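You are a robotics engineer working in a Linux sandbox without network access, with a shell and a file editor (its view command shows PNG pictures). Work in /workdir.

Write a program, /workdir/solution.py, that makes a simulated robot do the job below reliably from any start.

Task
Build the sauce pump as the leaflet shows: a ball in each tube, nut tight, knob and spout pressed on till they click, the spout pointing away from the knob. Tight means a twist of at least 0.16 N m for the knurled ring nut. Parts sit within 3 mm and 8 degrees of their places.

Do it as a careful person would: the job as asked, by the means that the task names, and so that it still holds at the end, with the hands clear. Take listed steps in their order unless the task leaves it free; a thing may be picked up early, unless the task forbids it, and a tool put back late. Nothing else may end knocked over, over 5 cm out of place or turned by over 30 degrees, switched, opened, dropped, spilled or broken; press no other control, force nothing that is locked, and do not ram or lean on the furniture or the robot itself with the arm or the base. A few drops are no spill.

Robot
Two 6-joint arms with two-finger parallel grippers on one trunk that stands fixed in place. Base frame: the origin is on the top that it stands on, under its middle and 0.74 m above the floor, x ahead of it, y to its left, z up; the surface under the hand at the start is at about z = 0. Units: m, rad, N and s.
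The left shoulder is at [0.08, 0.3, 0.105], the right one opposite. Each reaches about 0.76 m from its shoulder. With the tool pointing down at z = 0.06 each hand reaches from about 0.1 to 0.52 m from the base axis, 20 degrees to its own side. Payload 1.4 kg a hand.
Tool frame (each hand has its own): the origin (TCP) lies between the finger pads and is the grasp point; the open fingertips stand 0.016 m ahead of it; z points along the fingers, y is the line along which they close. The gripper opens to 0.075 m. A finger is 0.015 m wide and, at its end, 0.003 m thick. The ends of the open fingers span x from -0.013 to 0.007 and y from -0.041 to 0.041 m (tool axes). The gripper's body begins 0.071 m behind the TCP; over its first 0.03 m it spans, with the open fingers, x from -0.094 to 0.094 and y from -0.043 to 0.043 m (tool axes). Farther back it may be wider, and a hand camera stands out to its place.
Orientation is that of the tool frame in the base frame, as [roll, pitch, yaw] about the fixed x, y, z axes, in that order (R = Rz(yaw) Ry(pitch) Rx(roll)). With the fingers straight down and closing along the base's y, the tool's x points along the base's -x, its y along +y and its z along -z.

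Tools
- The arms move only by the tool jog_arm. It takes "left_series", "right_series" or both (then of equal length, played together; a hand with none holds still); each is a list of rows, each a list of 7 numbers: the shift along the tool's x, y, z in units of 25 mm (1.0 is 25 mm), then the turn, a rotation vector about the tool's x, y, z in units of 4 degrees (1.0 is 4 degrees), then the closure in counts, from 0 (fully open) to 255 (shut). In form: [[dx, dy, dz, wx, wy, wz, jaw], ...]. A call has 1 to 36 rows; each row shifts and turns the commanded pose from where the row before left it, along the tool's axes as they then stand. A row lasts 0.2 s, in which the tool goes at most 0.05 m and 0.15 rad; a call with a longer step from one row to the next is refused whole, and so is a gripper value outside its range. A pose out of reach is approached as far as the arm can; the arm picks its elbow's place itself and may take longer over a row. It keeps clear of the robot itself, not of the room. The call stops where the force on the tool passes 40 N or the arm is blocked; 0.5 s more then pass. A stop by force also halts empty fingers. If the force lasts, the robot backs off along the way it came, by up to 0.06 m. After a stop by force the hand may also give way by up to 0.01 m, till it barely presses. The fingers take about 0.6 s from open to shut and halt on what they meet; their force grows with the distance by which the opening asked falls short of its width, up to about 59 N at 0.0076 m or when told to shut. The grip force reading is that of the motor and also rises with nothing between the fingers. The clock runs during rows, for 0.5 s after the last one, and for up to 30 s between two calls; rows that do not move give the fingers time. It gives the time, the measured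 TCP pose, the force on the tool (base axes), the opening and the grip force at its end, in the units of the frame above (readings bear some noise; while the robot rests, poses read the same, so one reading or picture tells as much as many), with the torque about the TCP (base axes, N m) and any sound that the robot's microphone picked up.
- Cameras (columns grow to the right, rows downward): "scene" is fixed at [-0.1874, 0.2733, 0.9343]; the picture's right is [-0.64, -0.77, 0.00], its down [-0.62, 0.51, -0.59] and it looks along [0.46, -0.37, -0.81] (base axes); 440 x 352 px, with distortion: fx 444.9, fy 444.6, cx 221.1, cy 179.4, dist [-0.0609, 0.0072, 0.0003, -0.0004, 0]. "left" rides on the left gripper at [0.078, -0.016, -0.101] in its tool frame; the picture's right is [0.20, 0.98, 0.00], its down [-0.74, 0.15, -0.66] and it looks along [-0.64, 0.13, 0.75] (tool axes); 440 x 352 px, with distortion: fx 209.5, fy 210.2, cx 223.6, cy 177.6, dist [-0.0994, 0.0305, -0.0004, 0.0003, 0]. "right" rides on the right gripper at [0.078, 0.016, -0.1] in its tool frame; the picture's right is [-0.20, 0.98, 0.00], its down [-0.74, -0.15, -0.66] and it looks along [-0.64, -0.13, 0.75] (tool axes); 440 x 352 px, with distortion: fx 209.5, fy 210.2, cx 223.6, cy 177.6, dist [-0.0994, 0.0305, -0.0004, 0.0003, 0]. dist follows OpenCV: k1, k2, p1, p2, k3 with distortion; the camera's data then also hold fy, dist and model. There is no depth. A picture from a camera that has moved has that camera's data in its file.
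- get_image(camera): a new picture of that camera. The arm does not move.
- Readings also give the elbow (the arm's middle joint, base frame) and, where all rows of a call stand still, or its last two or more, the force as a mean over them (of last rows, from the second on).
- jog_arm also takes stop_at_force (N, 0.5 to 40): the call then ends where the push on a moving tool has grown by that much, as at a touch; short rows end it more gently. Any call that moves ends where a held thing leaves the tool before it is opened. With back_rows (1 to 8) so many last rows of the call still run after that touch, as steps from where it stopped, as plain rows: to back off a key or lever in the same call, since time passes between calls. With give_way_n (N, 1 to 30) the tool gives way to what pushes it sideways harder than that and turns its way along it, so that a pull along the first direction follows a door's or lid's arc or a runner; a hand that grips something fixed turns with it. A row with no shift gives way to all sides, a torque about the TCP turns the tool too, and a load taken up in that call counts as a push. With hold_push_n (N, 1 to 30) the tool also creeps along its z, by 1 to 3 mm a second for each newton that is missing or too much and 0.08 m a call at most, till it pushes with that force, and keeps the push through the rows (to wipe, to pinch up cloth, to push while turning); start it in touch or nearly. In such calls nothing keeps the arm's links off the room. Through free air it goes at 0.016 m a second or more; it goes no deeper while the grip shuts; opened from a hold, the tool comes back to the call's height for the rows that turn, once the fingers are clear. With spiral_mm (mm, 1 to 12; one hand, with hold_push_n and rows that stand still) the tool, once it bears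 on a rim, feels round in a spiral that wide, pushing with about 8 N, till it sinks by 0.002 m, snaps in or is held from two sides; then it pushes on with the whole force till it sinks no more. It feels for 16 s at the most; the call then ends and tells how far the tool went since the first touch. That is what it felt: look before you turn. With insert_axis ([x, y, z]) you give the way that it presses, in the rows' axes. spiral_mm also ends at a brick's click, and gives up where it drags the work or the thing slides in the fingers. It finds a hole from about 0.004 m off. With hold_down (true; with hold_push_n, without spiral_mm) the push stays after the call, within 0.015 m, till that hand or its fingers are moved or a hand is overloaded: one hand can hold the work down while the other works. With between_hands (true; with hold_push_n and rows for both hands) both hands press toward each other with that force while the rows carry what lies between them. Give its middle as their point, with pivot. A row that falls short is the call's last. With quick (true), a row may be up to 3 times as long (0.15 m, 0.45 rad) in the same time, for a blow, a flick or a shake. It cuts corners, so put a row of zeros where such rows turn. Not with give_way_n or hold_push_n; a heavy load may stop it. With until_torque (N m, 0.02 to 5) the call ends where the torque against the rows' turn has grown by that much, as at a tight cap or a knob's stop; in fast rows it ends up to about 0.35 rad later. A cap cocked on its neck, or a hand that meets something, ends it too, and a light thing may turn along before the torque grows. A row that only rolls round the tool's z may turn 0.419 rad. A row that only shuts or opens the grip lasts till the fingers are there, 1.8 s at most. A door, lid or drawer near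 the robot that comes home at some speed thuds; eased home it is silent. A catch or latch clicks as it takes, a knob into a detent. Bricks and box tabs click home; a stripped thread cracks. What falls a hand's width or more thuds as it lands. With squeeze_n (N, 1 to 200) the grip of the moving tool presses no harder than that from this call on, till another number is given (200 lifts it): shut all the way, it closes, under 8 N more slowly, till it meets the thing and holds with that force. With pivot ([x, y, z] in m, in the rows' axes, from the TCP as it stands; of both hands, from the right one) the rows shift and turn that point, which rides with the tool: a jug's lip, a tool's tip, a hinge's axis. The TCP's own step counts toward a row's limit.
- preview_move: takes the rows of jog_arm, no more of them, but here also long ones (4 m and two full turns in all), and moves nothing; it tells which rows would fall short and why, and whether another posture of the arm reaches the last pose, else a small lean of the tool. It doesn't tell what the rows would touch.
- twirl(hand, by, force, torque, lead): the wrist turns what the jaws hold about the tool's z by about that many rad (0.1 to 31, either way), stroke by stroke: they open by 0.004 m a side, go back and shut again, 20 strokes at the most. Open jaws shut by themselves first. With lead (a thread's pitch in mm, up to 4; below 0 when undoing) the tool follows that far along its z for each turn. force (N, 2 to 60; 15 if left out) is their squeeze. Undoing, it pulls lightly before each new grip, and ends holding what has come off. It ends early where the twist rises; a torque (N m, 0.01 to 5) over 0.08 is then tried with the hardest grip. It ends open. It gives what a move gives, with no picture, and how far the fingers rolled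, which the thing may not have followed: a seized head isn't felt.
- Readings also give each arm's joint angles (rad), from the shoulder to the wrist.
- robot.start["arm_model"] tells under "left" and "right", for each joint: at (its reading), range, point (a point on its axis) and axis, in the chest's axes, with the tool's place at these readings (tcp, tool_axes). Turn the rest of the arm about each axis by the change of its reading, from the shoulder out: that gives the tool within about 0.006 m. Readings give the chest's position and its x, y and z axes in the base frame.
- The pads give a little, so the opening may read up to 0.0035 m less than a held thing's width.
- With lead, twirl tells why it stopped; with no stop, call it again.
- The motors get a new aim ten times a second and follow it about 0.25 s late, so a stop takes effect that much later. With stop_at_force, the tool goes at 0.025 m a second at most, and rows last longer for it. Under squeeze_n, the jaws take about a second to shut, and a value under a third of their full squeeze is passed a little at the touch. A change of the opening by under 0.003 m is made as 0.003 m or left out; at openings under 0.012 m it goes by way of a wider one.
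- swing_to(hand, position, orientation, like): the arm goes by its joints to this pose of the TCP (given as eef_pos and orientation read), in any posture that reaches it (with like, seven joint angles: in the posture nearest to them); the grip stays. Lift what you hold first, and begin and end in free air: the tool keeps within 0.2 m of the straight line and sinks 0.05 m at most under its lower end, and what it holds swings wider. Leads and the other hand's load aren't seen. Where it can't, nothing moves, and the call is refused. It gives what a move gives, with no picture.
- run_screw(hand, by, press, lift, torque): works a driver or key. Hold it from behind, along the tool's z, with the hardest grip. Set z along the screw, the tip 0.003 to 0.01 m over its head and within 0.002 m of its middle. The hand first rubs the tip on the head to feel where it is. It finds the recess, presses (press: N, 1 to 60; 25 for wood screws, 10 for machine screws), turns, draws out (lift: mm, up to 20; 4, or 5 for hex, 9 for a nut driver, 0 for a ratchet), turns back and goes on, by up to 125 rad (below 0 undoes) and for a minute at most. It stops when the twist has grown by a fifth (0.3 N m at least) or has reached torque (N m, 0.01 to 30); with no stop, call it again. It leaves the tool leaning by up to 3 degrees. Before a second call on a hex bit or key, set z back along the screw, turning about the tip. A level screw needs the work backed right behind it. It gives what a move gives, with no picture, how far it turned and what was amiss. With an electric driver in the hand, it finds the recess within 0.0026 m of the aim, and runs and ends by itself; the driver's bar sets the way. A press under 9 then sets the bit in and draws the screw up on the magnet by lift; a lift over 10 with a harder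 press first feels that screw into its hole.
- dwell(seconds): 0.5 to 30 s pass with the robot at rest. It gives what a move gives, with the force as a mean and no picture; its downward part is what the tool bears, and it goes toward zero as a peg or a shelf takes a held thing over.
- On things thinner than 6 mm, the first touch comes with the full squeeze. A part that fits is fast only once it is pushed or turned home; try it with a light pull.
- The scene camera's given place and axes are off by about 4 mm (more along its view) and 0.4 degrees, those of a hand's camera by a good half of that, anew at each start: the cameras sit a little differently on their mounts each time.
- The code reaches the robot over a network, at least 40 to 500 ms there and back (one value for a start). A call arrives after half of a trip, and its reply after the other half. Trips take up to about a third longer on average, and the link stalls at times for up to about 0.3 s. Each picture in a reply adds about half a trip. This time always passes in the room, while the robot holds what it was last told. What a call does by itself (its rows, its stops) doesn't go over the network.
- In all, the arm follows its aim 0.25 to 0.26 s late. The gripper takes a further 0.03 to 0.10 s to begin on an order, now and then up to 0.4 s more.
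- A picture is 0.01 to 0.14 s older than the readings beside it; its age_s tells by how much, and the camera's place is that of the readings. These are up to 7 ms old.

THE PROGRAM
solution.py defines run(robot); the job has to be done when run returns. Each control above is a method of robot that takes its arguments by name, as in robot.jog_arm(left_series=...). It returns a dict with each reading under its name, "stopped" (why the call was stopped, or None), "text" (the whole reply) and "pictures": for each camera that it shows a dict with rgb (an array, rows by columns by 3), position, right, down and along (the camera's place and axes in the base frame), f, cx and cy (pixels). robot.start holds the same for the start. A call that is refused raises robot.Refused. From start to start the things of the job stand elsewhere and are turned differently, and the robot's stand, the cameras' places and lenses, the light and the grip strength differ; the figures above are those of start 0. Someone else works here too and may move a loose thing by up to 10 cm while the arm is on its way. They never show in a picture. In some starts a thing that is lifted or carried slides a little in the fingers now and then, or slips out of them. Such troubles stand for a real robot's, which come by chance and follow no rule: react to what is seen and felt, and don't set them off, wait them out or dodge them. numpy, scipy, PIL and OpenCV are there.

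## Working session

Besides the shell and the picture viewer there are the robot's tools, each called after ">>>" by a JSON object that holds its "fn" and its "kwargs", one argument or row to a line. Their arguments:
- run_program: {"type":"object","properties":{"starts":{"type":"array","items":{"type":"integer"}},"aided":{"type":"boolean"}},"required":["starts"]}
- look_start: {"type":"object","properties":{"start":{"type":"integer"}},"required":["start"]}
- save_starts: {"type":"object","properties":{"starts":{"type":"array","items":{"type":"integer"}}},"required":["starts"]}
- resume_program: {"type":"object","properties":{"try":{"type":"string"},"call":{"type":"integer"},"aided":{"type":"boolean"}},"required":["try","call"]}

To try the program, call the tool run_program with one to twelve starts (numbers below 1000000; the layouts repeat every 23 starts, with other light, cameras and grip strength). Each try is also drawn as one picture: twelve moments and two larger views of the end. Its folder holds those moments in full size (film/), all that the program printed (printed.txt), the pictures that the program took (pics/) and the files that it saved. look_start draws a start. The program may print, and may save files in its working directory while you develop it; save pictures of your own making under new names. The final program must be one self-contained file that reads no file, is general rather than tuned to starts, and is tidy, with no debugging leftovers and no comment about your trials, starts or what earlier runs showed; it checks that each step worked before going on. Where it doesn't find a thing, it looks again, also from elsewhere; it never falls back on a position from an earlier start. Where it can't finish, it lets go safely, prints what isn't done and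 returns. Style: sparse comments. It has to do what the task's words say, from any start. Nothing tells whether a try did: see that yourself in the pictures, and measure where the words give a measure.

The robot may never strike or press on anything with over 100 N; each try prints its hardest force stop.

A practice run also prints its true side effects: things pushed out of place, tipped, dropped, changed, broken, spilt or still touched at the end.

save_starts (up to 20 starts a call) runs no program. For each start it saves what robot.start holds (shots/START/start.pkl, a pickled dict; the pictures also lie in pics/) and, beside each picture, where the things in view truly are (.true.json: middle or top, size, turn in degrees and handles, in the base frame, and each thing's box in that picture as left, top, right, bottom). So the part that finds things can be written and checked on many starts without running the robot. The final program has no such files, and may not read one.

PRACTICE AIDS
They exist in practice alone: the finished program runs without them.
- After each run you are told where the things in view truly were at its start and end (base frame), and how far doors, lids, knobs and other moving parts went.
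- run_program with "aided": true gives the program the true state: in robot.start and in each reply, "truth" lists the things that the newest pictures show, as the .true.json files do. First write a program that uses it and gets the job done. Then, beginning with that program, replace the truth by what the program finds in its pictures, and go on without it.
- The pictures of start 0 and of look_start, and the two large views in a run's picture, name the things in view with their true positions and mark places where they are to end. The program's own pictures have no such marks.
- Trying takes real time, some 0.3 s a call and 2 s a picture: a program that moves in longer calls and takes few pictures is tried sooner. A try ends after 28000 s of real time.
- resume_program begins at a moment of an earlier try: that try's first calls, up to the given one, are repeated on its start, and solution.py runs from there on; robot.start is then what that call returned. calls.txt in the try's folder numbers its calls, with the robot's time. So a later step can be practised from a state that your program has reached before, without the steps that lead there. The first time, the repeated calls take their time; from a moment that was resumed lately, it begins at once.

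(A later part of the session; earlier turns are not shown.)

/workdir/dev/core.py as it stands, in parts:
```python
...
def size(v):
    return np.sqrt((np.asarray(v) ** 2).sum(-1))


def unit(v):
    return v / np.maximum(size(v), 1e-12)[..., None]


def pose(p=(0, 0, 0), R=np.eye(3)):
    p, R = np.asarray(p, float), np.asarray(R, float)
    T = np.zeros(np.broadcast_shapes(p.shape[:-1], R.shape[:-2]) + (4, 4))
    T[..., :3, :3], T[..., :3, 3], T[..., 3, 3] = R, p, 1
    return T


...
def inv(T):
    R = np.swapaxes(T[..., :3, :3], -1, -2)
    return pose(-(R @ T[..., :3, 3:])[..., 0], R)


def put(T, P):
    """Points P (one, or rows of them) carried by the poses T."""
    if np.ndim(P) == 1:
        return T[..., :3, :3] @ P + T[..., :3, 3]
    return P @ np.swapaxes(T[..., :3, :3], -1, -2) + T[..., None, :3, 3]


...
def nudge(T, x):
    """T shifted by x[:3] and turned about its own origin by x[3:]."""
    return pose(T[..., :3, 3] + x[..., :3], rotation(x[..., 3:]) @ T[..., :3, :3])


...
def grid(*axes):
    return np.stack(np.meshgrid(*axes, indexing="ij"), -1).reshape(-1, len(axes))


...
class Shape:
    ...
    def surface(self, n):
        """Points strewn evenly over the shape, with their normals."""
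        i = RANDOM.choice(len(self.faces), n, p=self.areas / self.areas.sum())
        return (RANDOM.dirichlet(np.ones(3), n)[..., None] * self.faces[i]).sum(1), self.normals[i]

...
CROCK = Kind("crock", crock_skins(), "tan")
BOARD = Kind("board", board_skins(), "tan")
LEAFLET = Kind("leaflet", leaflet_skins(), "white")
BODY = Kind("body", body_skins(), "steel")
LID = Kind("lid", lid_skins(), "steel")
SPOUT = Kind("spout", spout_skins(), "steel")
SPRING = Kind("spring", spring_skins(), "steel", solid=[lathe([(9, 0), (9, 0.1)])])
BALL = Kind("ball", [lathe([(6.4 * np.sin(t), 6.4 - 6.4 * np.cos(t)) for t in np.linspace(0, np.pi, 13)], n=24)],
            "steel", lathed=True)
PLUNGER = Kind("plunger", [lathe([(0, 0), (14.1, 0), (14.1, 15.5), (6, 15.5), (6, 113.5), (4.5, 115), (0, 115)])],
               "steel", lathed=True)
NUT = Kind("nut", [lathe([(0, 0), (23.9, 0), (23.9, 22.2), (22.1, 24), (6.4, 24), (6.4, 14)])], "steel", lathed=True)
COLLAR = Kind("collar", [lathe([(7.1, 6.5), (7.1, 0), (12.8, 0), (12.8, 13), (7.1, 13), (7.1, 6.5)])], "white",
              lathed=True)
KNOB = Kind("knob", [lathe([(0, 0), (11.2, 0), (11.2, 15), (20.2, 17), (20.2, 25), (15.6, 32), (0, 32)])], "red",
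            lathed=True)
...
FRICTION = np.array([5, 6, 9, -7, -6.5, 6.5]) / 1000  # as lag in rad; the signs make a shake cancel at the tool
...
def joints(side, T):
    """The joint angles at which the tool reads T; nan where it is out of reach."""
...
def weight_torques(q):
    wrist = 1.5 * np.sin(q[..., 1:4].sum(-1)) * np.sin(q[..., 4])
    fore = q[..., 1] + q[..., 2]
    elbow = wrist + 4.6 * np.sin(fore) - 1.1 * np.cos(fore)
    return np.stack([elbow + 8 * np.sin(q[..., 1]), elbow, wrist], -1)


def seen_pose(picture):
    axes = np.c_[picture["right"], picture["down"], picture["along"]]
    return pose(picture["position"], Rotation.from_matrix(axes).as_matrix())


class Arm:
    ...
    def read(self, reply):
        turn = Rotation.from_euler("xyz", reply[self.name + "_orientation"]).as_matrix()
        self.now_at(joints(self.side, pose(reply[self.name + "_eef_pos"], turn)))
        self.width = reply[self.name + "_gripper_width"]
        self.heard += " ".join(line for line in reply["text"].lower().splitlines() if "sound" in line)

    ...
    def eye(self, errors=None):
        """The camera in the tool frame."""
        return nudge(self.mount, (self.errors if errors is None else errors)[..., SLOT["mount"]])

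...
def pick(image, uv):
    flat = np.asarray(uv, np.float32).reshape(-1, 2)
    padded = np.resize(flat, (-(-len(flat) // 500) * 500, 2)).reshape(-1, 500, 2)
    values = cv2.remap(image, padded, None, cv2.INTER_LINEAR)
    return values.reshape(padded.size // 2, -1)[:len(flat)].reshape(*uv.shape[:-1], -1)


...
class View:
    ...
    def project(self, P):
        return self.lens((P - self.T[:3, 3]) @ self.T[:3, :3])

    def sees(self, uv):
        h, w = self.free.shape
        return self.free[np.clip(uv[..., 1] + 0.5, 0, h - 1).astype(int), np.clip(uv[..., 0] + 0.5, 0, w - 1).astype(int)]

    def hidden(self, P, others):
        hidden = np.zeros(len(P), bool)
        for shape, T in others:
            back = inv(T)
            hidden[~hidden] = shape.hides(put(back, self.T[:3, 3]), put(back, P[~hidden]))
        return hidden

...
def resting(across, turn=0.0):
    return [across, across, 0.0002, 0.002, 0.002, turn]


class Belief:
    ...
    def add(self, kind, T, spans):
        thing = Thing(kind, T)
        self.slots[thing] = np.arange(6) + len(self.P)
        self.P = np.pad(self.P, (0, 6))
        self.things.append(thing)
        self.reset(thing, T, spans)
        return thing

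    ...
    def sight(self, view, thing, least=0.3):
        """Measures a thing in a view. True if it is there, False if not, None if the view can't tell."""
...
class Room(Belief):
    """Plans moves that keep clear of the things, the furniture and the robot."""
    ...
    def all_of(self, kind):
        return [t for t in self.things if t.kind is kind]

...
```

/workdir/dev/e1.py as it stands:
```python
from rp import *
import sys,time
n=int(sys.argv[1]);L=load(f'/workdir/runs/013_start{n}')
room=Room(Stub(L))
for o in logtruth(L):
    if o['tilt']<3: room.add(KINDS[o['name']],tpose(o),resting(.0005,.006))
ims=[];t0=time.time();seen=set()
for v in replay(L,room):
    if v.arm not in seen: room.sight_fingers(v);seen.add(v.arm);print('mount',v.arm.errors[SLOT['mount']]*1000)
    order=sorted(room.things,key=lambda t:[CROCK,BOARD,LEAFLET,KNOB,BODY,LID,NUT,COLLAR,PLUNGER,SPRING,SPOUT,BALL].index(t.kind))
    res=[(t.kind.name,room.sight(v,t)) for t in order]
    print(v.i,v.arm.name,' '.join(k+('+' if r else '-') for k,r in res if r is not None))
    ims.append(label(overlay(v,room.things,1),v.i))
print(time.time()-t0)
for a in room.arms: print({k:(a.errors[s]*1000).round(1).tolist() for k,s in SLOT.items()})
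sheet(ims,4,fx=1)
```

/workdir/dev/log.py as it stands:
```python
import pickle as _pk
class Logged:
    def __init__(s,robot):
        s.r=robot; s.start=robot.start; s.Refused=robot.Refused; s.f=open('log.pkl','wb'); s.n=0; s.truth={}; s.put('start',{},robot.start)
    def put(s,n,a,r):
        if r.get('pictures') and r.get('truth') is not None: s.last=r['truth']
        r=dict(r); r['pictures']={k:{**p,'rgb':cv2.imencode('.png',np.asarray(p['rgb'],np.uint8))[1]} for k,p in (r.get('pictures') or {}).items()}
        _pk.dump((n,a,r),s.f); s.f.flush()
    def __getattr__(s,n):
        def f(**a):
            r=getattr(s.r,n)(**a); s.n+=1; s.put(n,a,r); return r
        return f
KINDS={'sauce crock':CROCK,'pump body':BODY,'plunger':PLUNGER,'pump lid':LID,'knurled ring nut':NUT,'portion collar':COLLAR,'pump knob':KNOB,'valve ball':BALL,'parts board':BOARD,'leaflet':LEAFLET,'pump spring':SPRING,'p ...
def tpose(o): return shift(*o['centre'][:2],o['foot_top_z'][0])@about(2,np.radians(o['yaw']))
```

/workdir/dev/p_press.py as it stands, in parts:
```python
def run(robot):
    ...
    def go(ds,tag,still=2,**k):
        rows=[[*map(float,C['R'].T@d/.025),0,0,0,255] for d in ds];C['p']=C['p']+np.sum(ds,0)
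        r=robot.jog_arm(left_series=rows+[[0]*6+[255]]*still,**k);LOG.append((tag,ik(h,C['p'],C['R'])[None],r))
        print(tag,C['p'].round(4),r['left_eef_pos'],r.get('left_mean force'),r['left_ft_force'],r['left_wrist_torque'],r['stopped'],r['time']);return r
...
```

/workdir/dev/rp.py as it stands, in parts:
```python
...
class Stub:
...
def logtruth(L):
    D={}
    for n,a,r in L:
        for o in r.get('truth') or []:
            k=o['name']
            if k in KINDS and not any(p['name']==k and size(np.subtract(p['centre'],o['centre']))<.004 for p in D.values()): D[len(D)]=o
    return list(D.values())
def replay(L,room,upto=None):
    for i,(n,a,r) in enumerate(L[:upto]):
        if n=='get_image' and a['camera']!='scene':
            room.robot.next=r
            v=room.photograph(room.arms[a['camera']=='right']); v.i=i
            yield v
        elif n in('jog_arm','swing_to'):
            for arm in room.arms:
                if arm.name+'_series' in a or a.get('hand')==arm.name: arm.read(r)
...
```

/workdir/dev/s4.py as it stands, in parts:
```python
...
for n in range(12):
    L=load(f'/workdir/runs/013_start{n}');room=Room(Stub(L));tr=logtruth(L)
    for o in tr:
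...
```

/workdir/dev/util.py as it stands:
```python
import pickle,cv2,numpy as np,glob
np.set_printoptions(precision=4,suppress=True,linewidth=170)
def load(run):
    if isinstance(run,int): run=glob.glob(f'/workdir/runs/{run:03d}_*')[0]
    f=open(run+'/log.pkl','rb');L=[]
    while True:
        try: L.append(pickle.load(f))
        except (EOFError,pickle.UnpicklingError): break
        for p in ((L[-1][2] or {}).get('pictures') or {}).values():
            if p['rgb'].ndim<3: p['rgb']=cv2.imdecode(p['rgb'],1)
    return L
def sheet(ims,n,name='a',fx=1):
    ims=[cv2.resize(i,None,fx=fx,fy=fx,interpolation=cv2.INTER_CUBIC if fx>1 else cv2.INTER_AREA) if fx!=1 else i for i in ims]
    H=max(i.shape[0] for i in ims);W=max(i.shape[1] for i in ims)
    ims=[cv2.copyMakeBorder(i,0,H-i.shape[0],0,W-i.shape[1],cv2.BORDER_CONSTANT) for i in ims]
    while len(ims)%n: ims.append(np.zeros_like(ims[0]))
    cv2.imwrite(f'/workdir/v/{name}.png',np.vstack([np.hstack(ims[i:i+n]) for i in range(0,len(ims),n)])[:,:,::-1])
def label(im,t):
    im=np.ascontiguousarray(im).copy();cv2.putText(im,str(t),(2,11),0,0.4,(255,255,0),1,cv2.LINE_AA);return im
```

View /workdir/v/b.png

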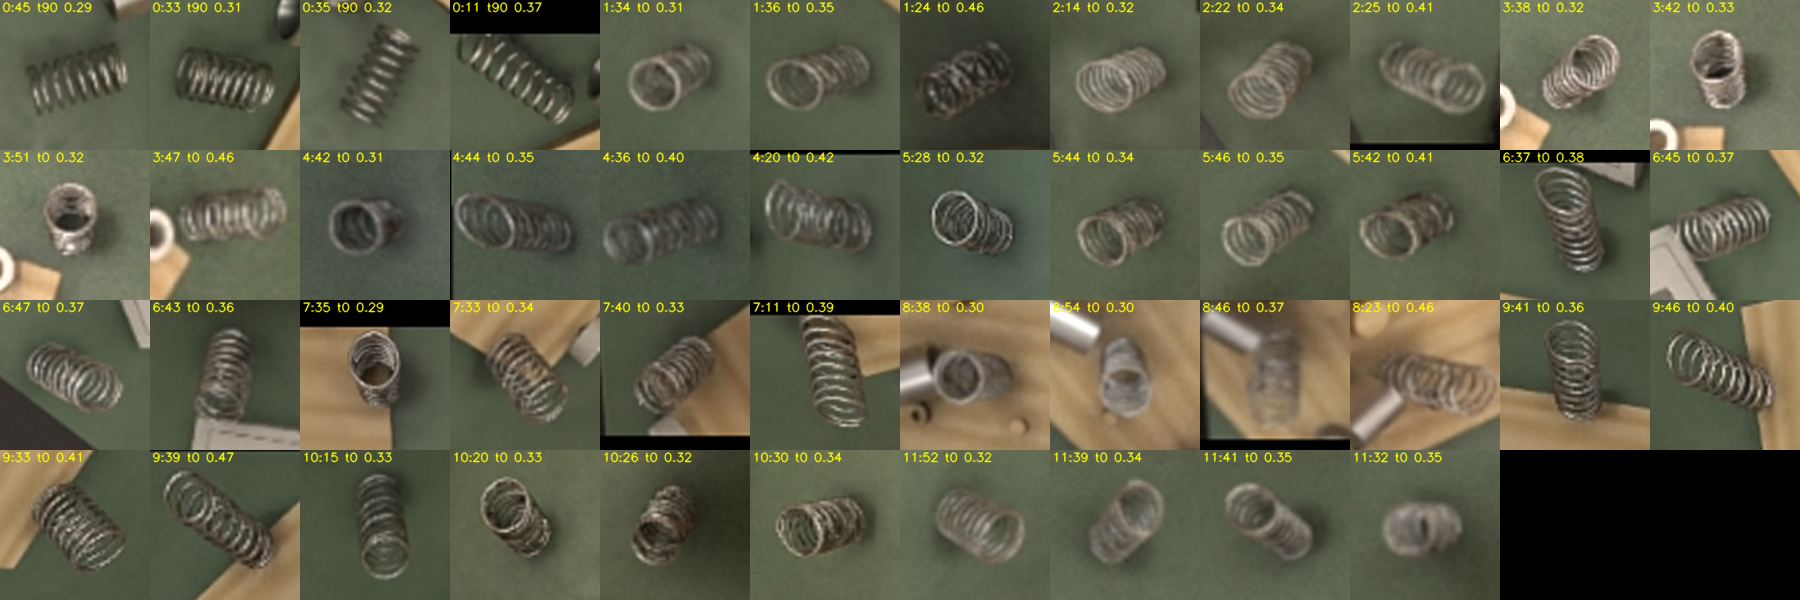

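View /workdir/v/a.png

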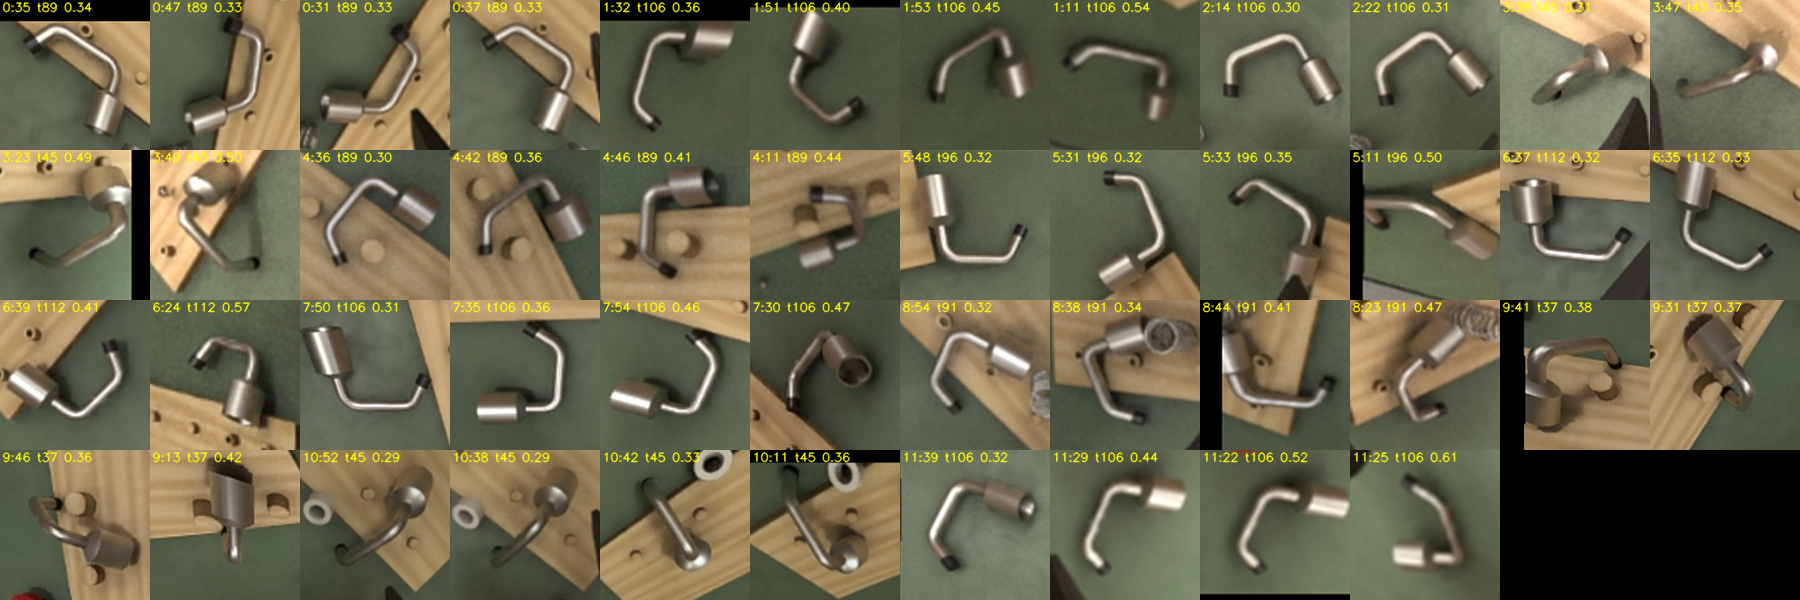

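```bash
cd /workdir/dev && cat >> rp.py <<'E'
ORD=[CROCK,BOARD,LEAFLET,KNOB,BODY,LID,NUT,COLLAR,PLUNGER,SPRING,SPOUT,BALL]
def calibrated(path):
    L=load(path);room=Room(Stub(L));tr=logtruth(L)
    for o in tr:
        if o['tilt']<3 and KINDS[o['name']] not in (SPRING,BALL): room.add(KINDS[o['name']],tpose(o),resting(.0005,.006))
    V=[]
    for v in replay(L,room):
        for t in sorted(room.things,key=lambda t:ORD.index(t.kind)): room.sight(v,t)
        V.append(v)
    return room,V,tr
E
cat > s5.py <<'E'
from rp import *
ims=[]
for n in (1,3,6,7,9,11):
    room,V,tr=calibrated(f'/workdir/runs/013_start{n}')
    b=room.all_of(BOARD)[0]
    g=grid(np.arange(-80,80,.6),np.arange(-135,135,.6));P=put(b.T,np.c_[g[:,1],-g[:,0],np.full(len(g),10)]/1000)
    S=sorted(V,key=lambda v:-v.sees(v.project(P[::50])).mean()/size(b.T[:3,3]-v.T[:3,3])**2)[:2]
    for v in S: ims.append(label(pick(v.rgb,v.project(P)).reshape(267,450,3),f'{n} eye {(put(inv(b.T),v.T[:3,3])*1000).round()}'))
sheet(ims,4)
E
python s5.py
```

```text
(no output)
```

View /workdir/v/a.png

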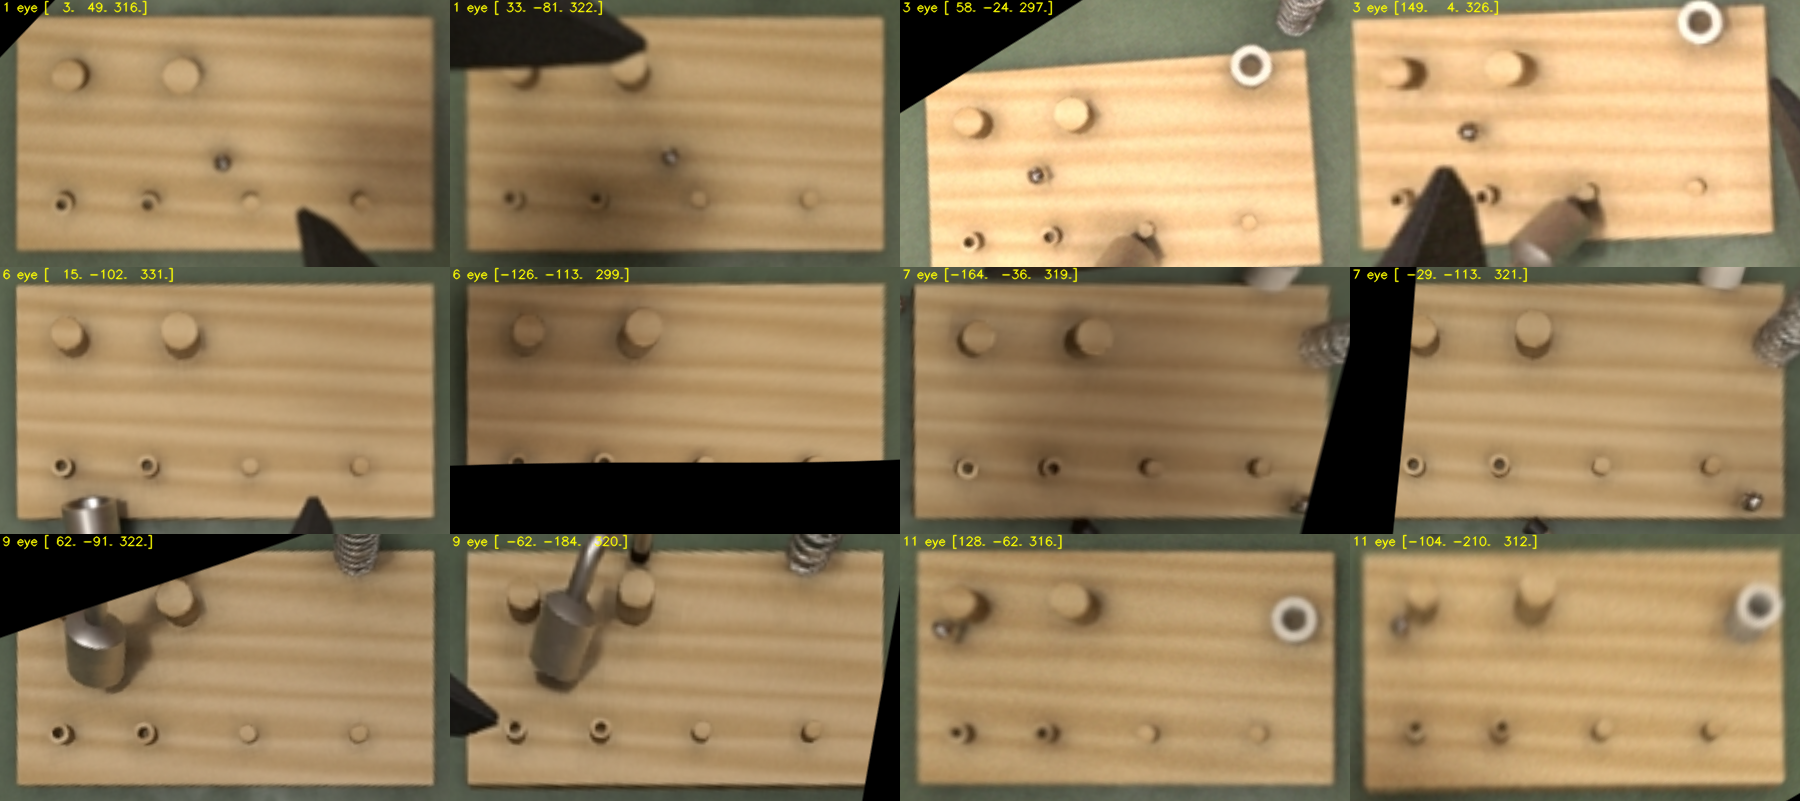

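```bash
cd /workdir/dev && python e1.py 3 | cut -c1-150; grep -n -i "board\|moved" ../runs/013_start3/printed.txt | head
```

```text
mount [ 1.2785 -0.8215  1.517   1.9456 -0.2213 -1.0912]
3 left leaflet+ lid+ plunger+
5 left crock+ board+ leaflet+ knob+ body+ lid+ collar+ plunger+ spring-
7 left crock+ leaflet+ knob+ body+ collar+ plunger+ spring-
mount [ 0.5017 -0.5373 -0.1064 -2.1482  0.2934  1.3978]
11 right crock+ board- leaflet- knob- collar- collar- spring- ball-
13 right crock- board- leaflet- knob- body- lid- nut- collar- plunger- ball-
15 right crock+ body- lid- nut- collar- plunger-
18 left leaflet+ lid+ nut+ plunger+
20 left crock+ board+ knob- body+ nut- collar- plunger- spring- ball-
23 left crock+ board+ knob+ body+ lid+ nut+ collar+ plunger+ ball+
26 left crock+ board+ knob+ body+ lid+ nut+ collar+ spring-
28 left leaflet+ lid+ plunger+
30 left crock+ knob- body- nut- collar- plunger-
33 right board+ collar-
35 right board+
38 right board- collar- spring- ball- ball-
40 right board-
42 right crock+ board- knob- body- lid- collar- collar- plunger- spring-
45 right spring-
47 right crock- board- knob- collar- collar- spring- ball- ball-
49 right board+ collar+ collar+ spring-
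51 right crock- board+ knob- collar- collar- spring- ball- ball-
53 right board- spring-
55 right crock+ knob- body- nut- collar- plunger- ball-
2.409543752670288
{'zero': [1.4, 2.7, -13.9, -15.5, 44.8, -67.9], 'flex': [1.6, -1.3, 1.5], 'play': [0.4, 0.7, -0.0, 0.8, -1.9, -0.2], 'links': [0.9, 0.5, 0.3, 0.4, -0.
{'zero': [-7.5, 20.8, -21.9, 59.9, -14.2, -41.2], 'flex': [-3.0, -1.9, 2.6], 'play': [1.2, -2.6, 1.0, -9.8, 11.7, 25.0], 'links': [2.3, -1.4, 1.2, 0.9
```

View /workdir/v/a.png

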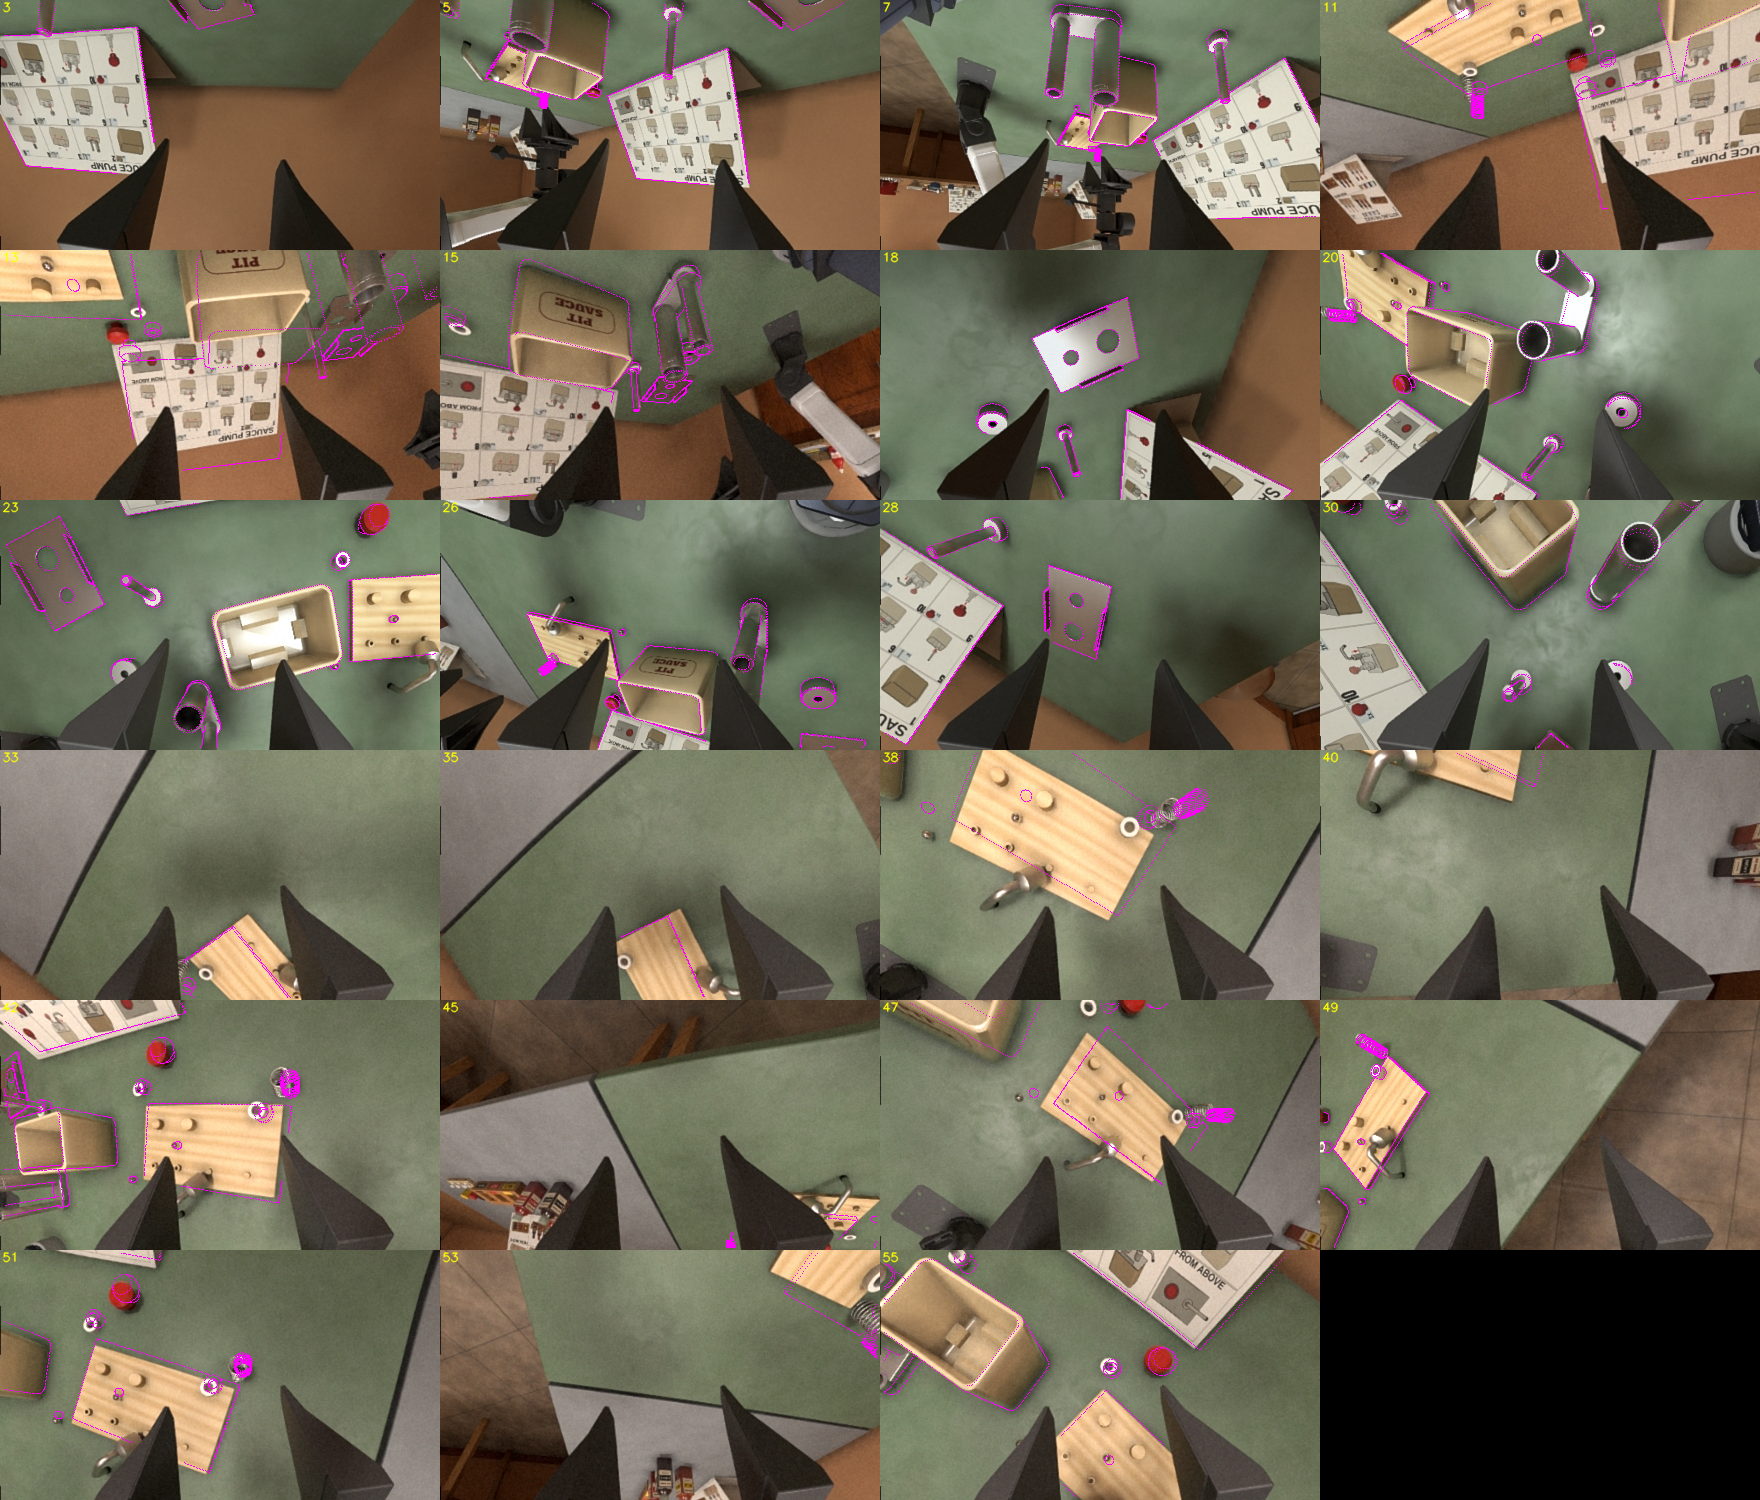

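```bash
cd /workdir/dev && cat > s6.py <<'E'
from rp import *
import collections
D=collections.defaultdict(list)
def chroma(rgb):
    t=np.log(rgb.astype(np.float32)+8);return np.stack([t[...,0]-t[...,1],t[...,2]-t[...,1],t[...,1]],-1)
for n in (0,1,2,4,5,6,7,8,9,10,11):
    room,V,tr=calibrated(f'/workdir/runs/013_start{n}')
    sol=[(t.kind.shape,t.T) for t in room.things]
    for arm in room.arms:
        W=[v for v in V if v.arm is arm]
        if not W: continue
        for v in W:
            P=np.c_[grid(np.arange(.1,.55,.01),np.arange(-.5,.5,.01))];P=np.c_[P,0*P[:,0]]
            uv=v.project(P);ok=v.sees(uv)
            if ok.sum()<200: continue
            c=chroma(v.rgb);tab=np.median(pick(c,uv[ok]),0);D['table abs'].append(tab[None])
            ok[ok]=~v.hidden(P[ok],sol+v.others);D['table'].append((pick(c,uv[ok])-tab)[::10])
            for t in room.things:
                P,N=t.kind.shape.surface(60);P=put(t.T,P);N=N@t.T[:3,:3].T;uv=v.project(P)
                ok=v.sees(uv)&((unit(v.T[:3,3]-P)*N).sum(1)>.4)&(size(v.T[:3,3]-P)<.6)
                if ok.any(): ok[ok]=~v.hidden(P[ok],sol+v.others)
                if ok.any(): D[t.kind.name].append(pick(c,uv[ok])-tab)
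            P=put(room.all_of(LEAFLET)[0].T,np.c_[np.linspace(-.6,.6,40),np.full(40,.12),np.full(40,.3)]);uv=v.project(P);ok=v.sees(uv)
            if ok.any(): D['wall'].append(pick(c,uv[ok])-tab)
for k,v in D.items():
    v=np.vstack(v);print(k.ljust(10),len(v),*[np.percentile(v[:,j],[5,25,50,75,95]).round(2) for j in range(3)])
E
python s6.py
```

```text
table abs  227 [-0.09 -0.07 -0.06 -0.04  0.07] [-0.3  -0.26 -0.24 -0.22 -0.19] [4.4  4.53 4.59 4.66 4.76]
table      25007 [-0.1  -0.03 -0.02  0.    0.09] [-0.05 -0.01  0.01  0.02  0.06] [-0.38 -0.12 -0.01  0.06  0.18]
lid        1089 [-0.01  0.1   0.2   0.27  0.34] [-0.04  0.02  0.06  0.11  0.18] [-0.45 -0.2  -0.06  0.13  0.81]
leaflet    1271 [-0.09  0.08  0.11  0.13  0.19] [0.05 0.13 0.15 0.17 0.19] [-0.05  0.37  0.53  0.65  0.78]
wall       1049 [0.17 0.31 0.38 0.41 0.43] [-0.13 -0.11 -0.1  -0.08 -0.06] [-0.23 -0.09 -0.    0.09  0.25]
crock      1209 [0.07 0.18 0.22 0.25 0.3 ] [-0.18 -0.12 -0.08 -0.05  0.01] [-0.62 -0.29 -0.02  0.2   0.46]
plunger    1418 [-0.04  0.03  0.08  0.12  0.21] [-0.06 -0.    0.04  0.11  0.17] [-0.54 -0.32 -0.15  0.1   0.61]
body       620 [-0.03  0.03  0.08  0.14  0.22] [-0.06 -0.01  0.05  0.11  0.18] [-0.87 -0.43 -0.23 -0.    0.61]
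collar     2497 [-0.03  0.08  0.11  0.13  0.19] [-0.02  0.06  0.11  0.15  0.17] [-0.58 -0.2   0.17  0.53  0.72]
nut        1125 [-0.06  0.03  0.1   0.15  0.3 ] [-0.06 -0.    0.08  0.16  0.21] [-0.68 -0.34 -0.05  0.35  0.89]
knob       1536 [0.52 0.98 1.17 1.31 1.43] [-0.15 -0.05 -0.    0.05  0.13] [-1.72 -1.08 -0.88 -0.71 -0.42]
board      2150 [0.03 0.21 0.24 0.25 0.28] [-0.16 -0.12 -0.09 -0.07 -0.02] [-0.14  0.28  0.39  0.46  0.56]
```

```bash
cd /workdir/dev && cat > s7.py <<'E'
from rp import *
import matplotlib; matplotlib.use('Agg'); import matplotlib.pyplot as plt
fig,ax=plt.subplots(2,3,figsize=(15,8))
for n in (0,1,3,4,5,6):
    L=load(f'/workdir/runs/013_start{n}');T={};R=[]
    for nm,a,r in L:
        if nm=='swing_to': T[a['hand']]=pose(a['position'],Rotation.from_euler('xyz',a['orientation']).as_matrix())
        if nm=='jog_arm':
            h='left' if 'left_series' in a else 'right';s=1 if h=='left' else -1;old=joints(s,T[h])
            for row in a[h+'_series']: T[h]=T[h]@nudge(np.eye(4),np.array(row[:6])*np.repeat([.025,np.radians(4)],3))
            aim=joints(s,T[h]);q=joints(s,pose(r[h+'_eef_pos'],Rotation.from_euler('xyz',r[h+'_orientation']).as_matrix()))
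            if h=='right': R.append(np.r_[q-aim+np.sign(aim-old)*abs(FRICTION),weight_torques(q),q])
    R=np.array(R)
    for j in range(3): ax[0,j].plot(R[:,6+j],R[:,1+j]*1000,'o')
    for k,j in enumerate((0,4,5)): ax[1,k].plot(R[:,9+j],R[:,j]*1000,'o')
plt.tight_layout();plt.savefig('/workdir/v/a.png',dpi=70)
E
python s7.py
```

```text
Traceback (most recent call last):
  File "/workdir/dev/s7.py", line 2, in <module>
    import matplotlib; matplotlib.use('Agg'); import matplotlib.pyplot as plt
    ^^^^^^^^^^^^^^^^^
ModuleNotFoundError: No module named 'matplotlib'
```

```bash
cd /workdir/dev && python - <<'E'
s=open('s7.py').read()
s=s.replace("import matplotlib; matplotlib.use('Agg'); import matplotlib.pyplot as plt\nfig,ax=plt.subplots(2,3,figsize=(15,8))\n","")
s=s[:s.index("    for j in range(3): ax")]+'''    print('start',n)
    for r in R[np.argsort(R[:,6])]: print((r[:6]*1000).round(),r[6:9].round(1),r[9:].round(2)) if n in(0,4) else 0
    for j in range(3):
        A=np.c_[R[:,6+j],np.ones(len(R))];c=np.linalg.lstsq(A,R[:,1+j],rcond=None)[0];print(' j',j+2,(c*1000).round(1),'res',((A@c-R[:,1+j]).std()*1000).round(1),'raw',(np.sqrt((R[:,1+j]**2).mean())*1000).round(1))
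'''
open('s7.py','w').write(s)
E
python s7.py
```

```text
start 0
[-10.  -3.   3.   2.   4.  -5.] [-0.2  5.   1.1] [-0.01 -0.7   1.92  1.13  1.57 -0.  ]
[ -0.   6.  -7.   8. -10.   9.] [-0.2  5.   1.1] [ 0.6  -0.7   1.91  1.13  1.57  0.  ]
[ 2.  3. -0.  2.  6. 11.] [0.9 4.8 0.8] [ 1.1  -0.51  1.75  1.31  1.57  0.  ]
[-3.  2.  4. -7.  6. -2.] [1.7 4.7 0.7] [-0.   -0.38  1.63  1.44  1.57 -0.01]
[ 0.  1. -2.  4.  3. -5.] [1.9 4.8 0.3] [-0.68 -0.37  1.86  1.44  1.49  0.6 ]
[-2. -3.  6. -3. -1.  0.] [2.9 4.8 0.3] [-0.55 -0.25  1.76  1.43  1.45  0.24]
[ 2. -1.  4. -3.  7.  1.] [ 3.5  4.6 -0.1] [-0.96 -0.14  1.97  1.39  0.79  1.06]
[-2.  0.  6. -2.  1.  5.] [4.9 4.9 0.4] [-0.81 -0.    1.57  1.34  1.48  0.54]
[-1. -1.  0. -3. -1. -0.] [5.3 4.9 0.3] [-1.08  0.05  1.48  1.38  1.35 -0.13]
[-1. -2.  4. -0.  3. -1.] [5.9 4.9 0.2] [-1.11  0.12  1.52  1.32  1.04  1.04]
[ 4. -1.  2.  1.  2. 10.] [6.2 5.1 0.4] [-0.74  0.13  1.53  1.17  1.86 -1.79]
[ 2. -9. 14. -8.  0.  2.] [6.3 5.1 0.4] [-0.73  0.15  1.52  1.15  1.91 -1.94]
[-2.  4. 10.  8. -1. -1.] [6.6 5.  0.4] [-0.86  0.2   1.37  1.32  1.61  1.09]
[ 1. -3. -0.  9.  3.  2.] [7.2 4.8 0.2] [-0.56  0.31  1.21  1.46  1.37  1.46]
[ 0. -2. -4. -3.  0.  1.] [7.6 4.8 0.2] [-0.54  0.36  1.19  1.44  1.31  1.82]
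[ 4. -4.  5. -2.  1.  4.] [8.1 4.8 0.3] [0.5  0.43 1.02 1.47 1.37 1.56]
[  1. -10.  10. -10.   7.   5.] [8.7 4.8 0.1] [-0.57  0.5   1.27  1.3   0.75  1.52]
 j 2 [-0.9  2.7] res 3.3 raw 4.4
 j 3 [  6.8 -30. ] res 5.2 raw 6.2
 j 4 [ 5.9 -2.9] res 5.0 raw 5.4
start 1
 j 2 [-1.   5.2] res 3.8 raw 4.9
 j 3 [ 10.8 -52. ] res 6.5 raw 6.7
 j 4 [ 7.1 -2.3] res 5.6 raw 6.1
start 3
 j 2 [-0.3  0.6] res 5.3 raw 5.5
 j 3 [ 1.4 -5.6] res 7.5 raw 7.5
 j 4 [ 3.2 -0. ] res 7.1 raw 7.3
start 4
[  1.   0.  -6.   9. -11.   2.] [-0.2  5.   1.1] [ 0.6  -0.71  1.92  1.13  1.57 -0.  ]
[-3. -3.  2.  0.  3. -6.] [-0.2  5.   1.1] [-0.   -0.7   1.91  1.13  1.57 -0.  ]
[-3. -1.  2. -1.  7. -4.] [0.9 4.8 0.8] [ 1.1  -0.52  1.75  1.31  1.57 -0.01]
[-2.  5. -2. -1. 11. 15.] [1.7 4.7 0.7] [-0.   -0.37  1.62  1.45  1.58  0.01]
[  0.  -2.   9. -13.   1.  -6.] [2.6 4.8 0.2] [-0.25 -0.28  1.84  1.46  1.35  1.76]
[-4. -1.  6.  1. -8. -2.] [3.  5.1 0.5] [-0.91 -0.27  1.8   1.24  1.9  -1.62]
[ 5.  3.  7.  0. -1.  7.] [3.2 4.8 0.3] [-1.01 -0.2   1.64  1.47  1.77 -1.29]
[-1. -3.  8. -7.  1. -3.] [4.2 4.8 0.2] [-0.62 -0.08  1.7   1.4   1.32  1.55]
[ 2.  4.  7.  0. -2.  4.] [4.4 4.8 0.3] [-1.34 -0.05  1.58  1.42  1.34  1.55]
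[-0.  2.  6. -4. -5.  1.] [4.5 4.8 0.2] [-0.15 -0.04  1.68  1.36  2.15 -1.71]
[-1. -2.  3. -3. -1. -5.] [6.1 4.9 0.3] [-0.44  0.15  1.52  1.29  1.27  1.35]
[ 1. -1. -3.  3. -4.  4.] [6.5 4.9 0.3] [-0.58  0.2   1.41  1.33  1.89 -1.8 ]
[ 1. -5.  2. -2.  5.  0.] [6.6 5.  0.3] [-0.45  0.21  1.5   1.24  1.13  1.82]
[-1.  4. 11. -7. -2. -1.] [7.7 5.3 0.7] [ 0.11  0.31  1.28  1.05  1.37 -0.44]
[ 2. -8.  9. -5.  5.  2.] [7.8 5.  0.2] [-1.01  0.36  1.35  1.23  1.01  1.9 ]
[  2. -14.  23. -10.   0.   6.] [9.1 4.9 0.6] [-1.29  0.56  0.8   1.35  1.23  0.81]
 j 2 [-0.7  1.7] res 4.1 raw 4.8
 j 3 [ 2.9 -9.2] res 6.6 raw 8.4
 j 4 [ 7.9 -6.3] res 4.6 raw 5.7
start 5
 j 2 [-0.5  2.2] res 8.9 raw 9.0
 j 3 [-43.5 214.2] res 5.7 raw 8.3
 j 4 [ 5.8 -5.5] res 3.9 raw 5.1
start 6
 j 2 [-0.3  1.6] res 5.3 raw 5.3
 j 3 [ 15.8 -77.4] res 7.9 raw 8.4
 j 4 [ 6.  -1.9] res 5.2 raw 5.6
```

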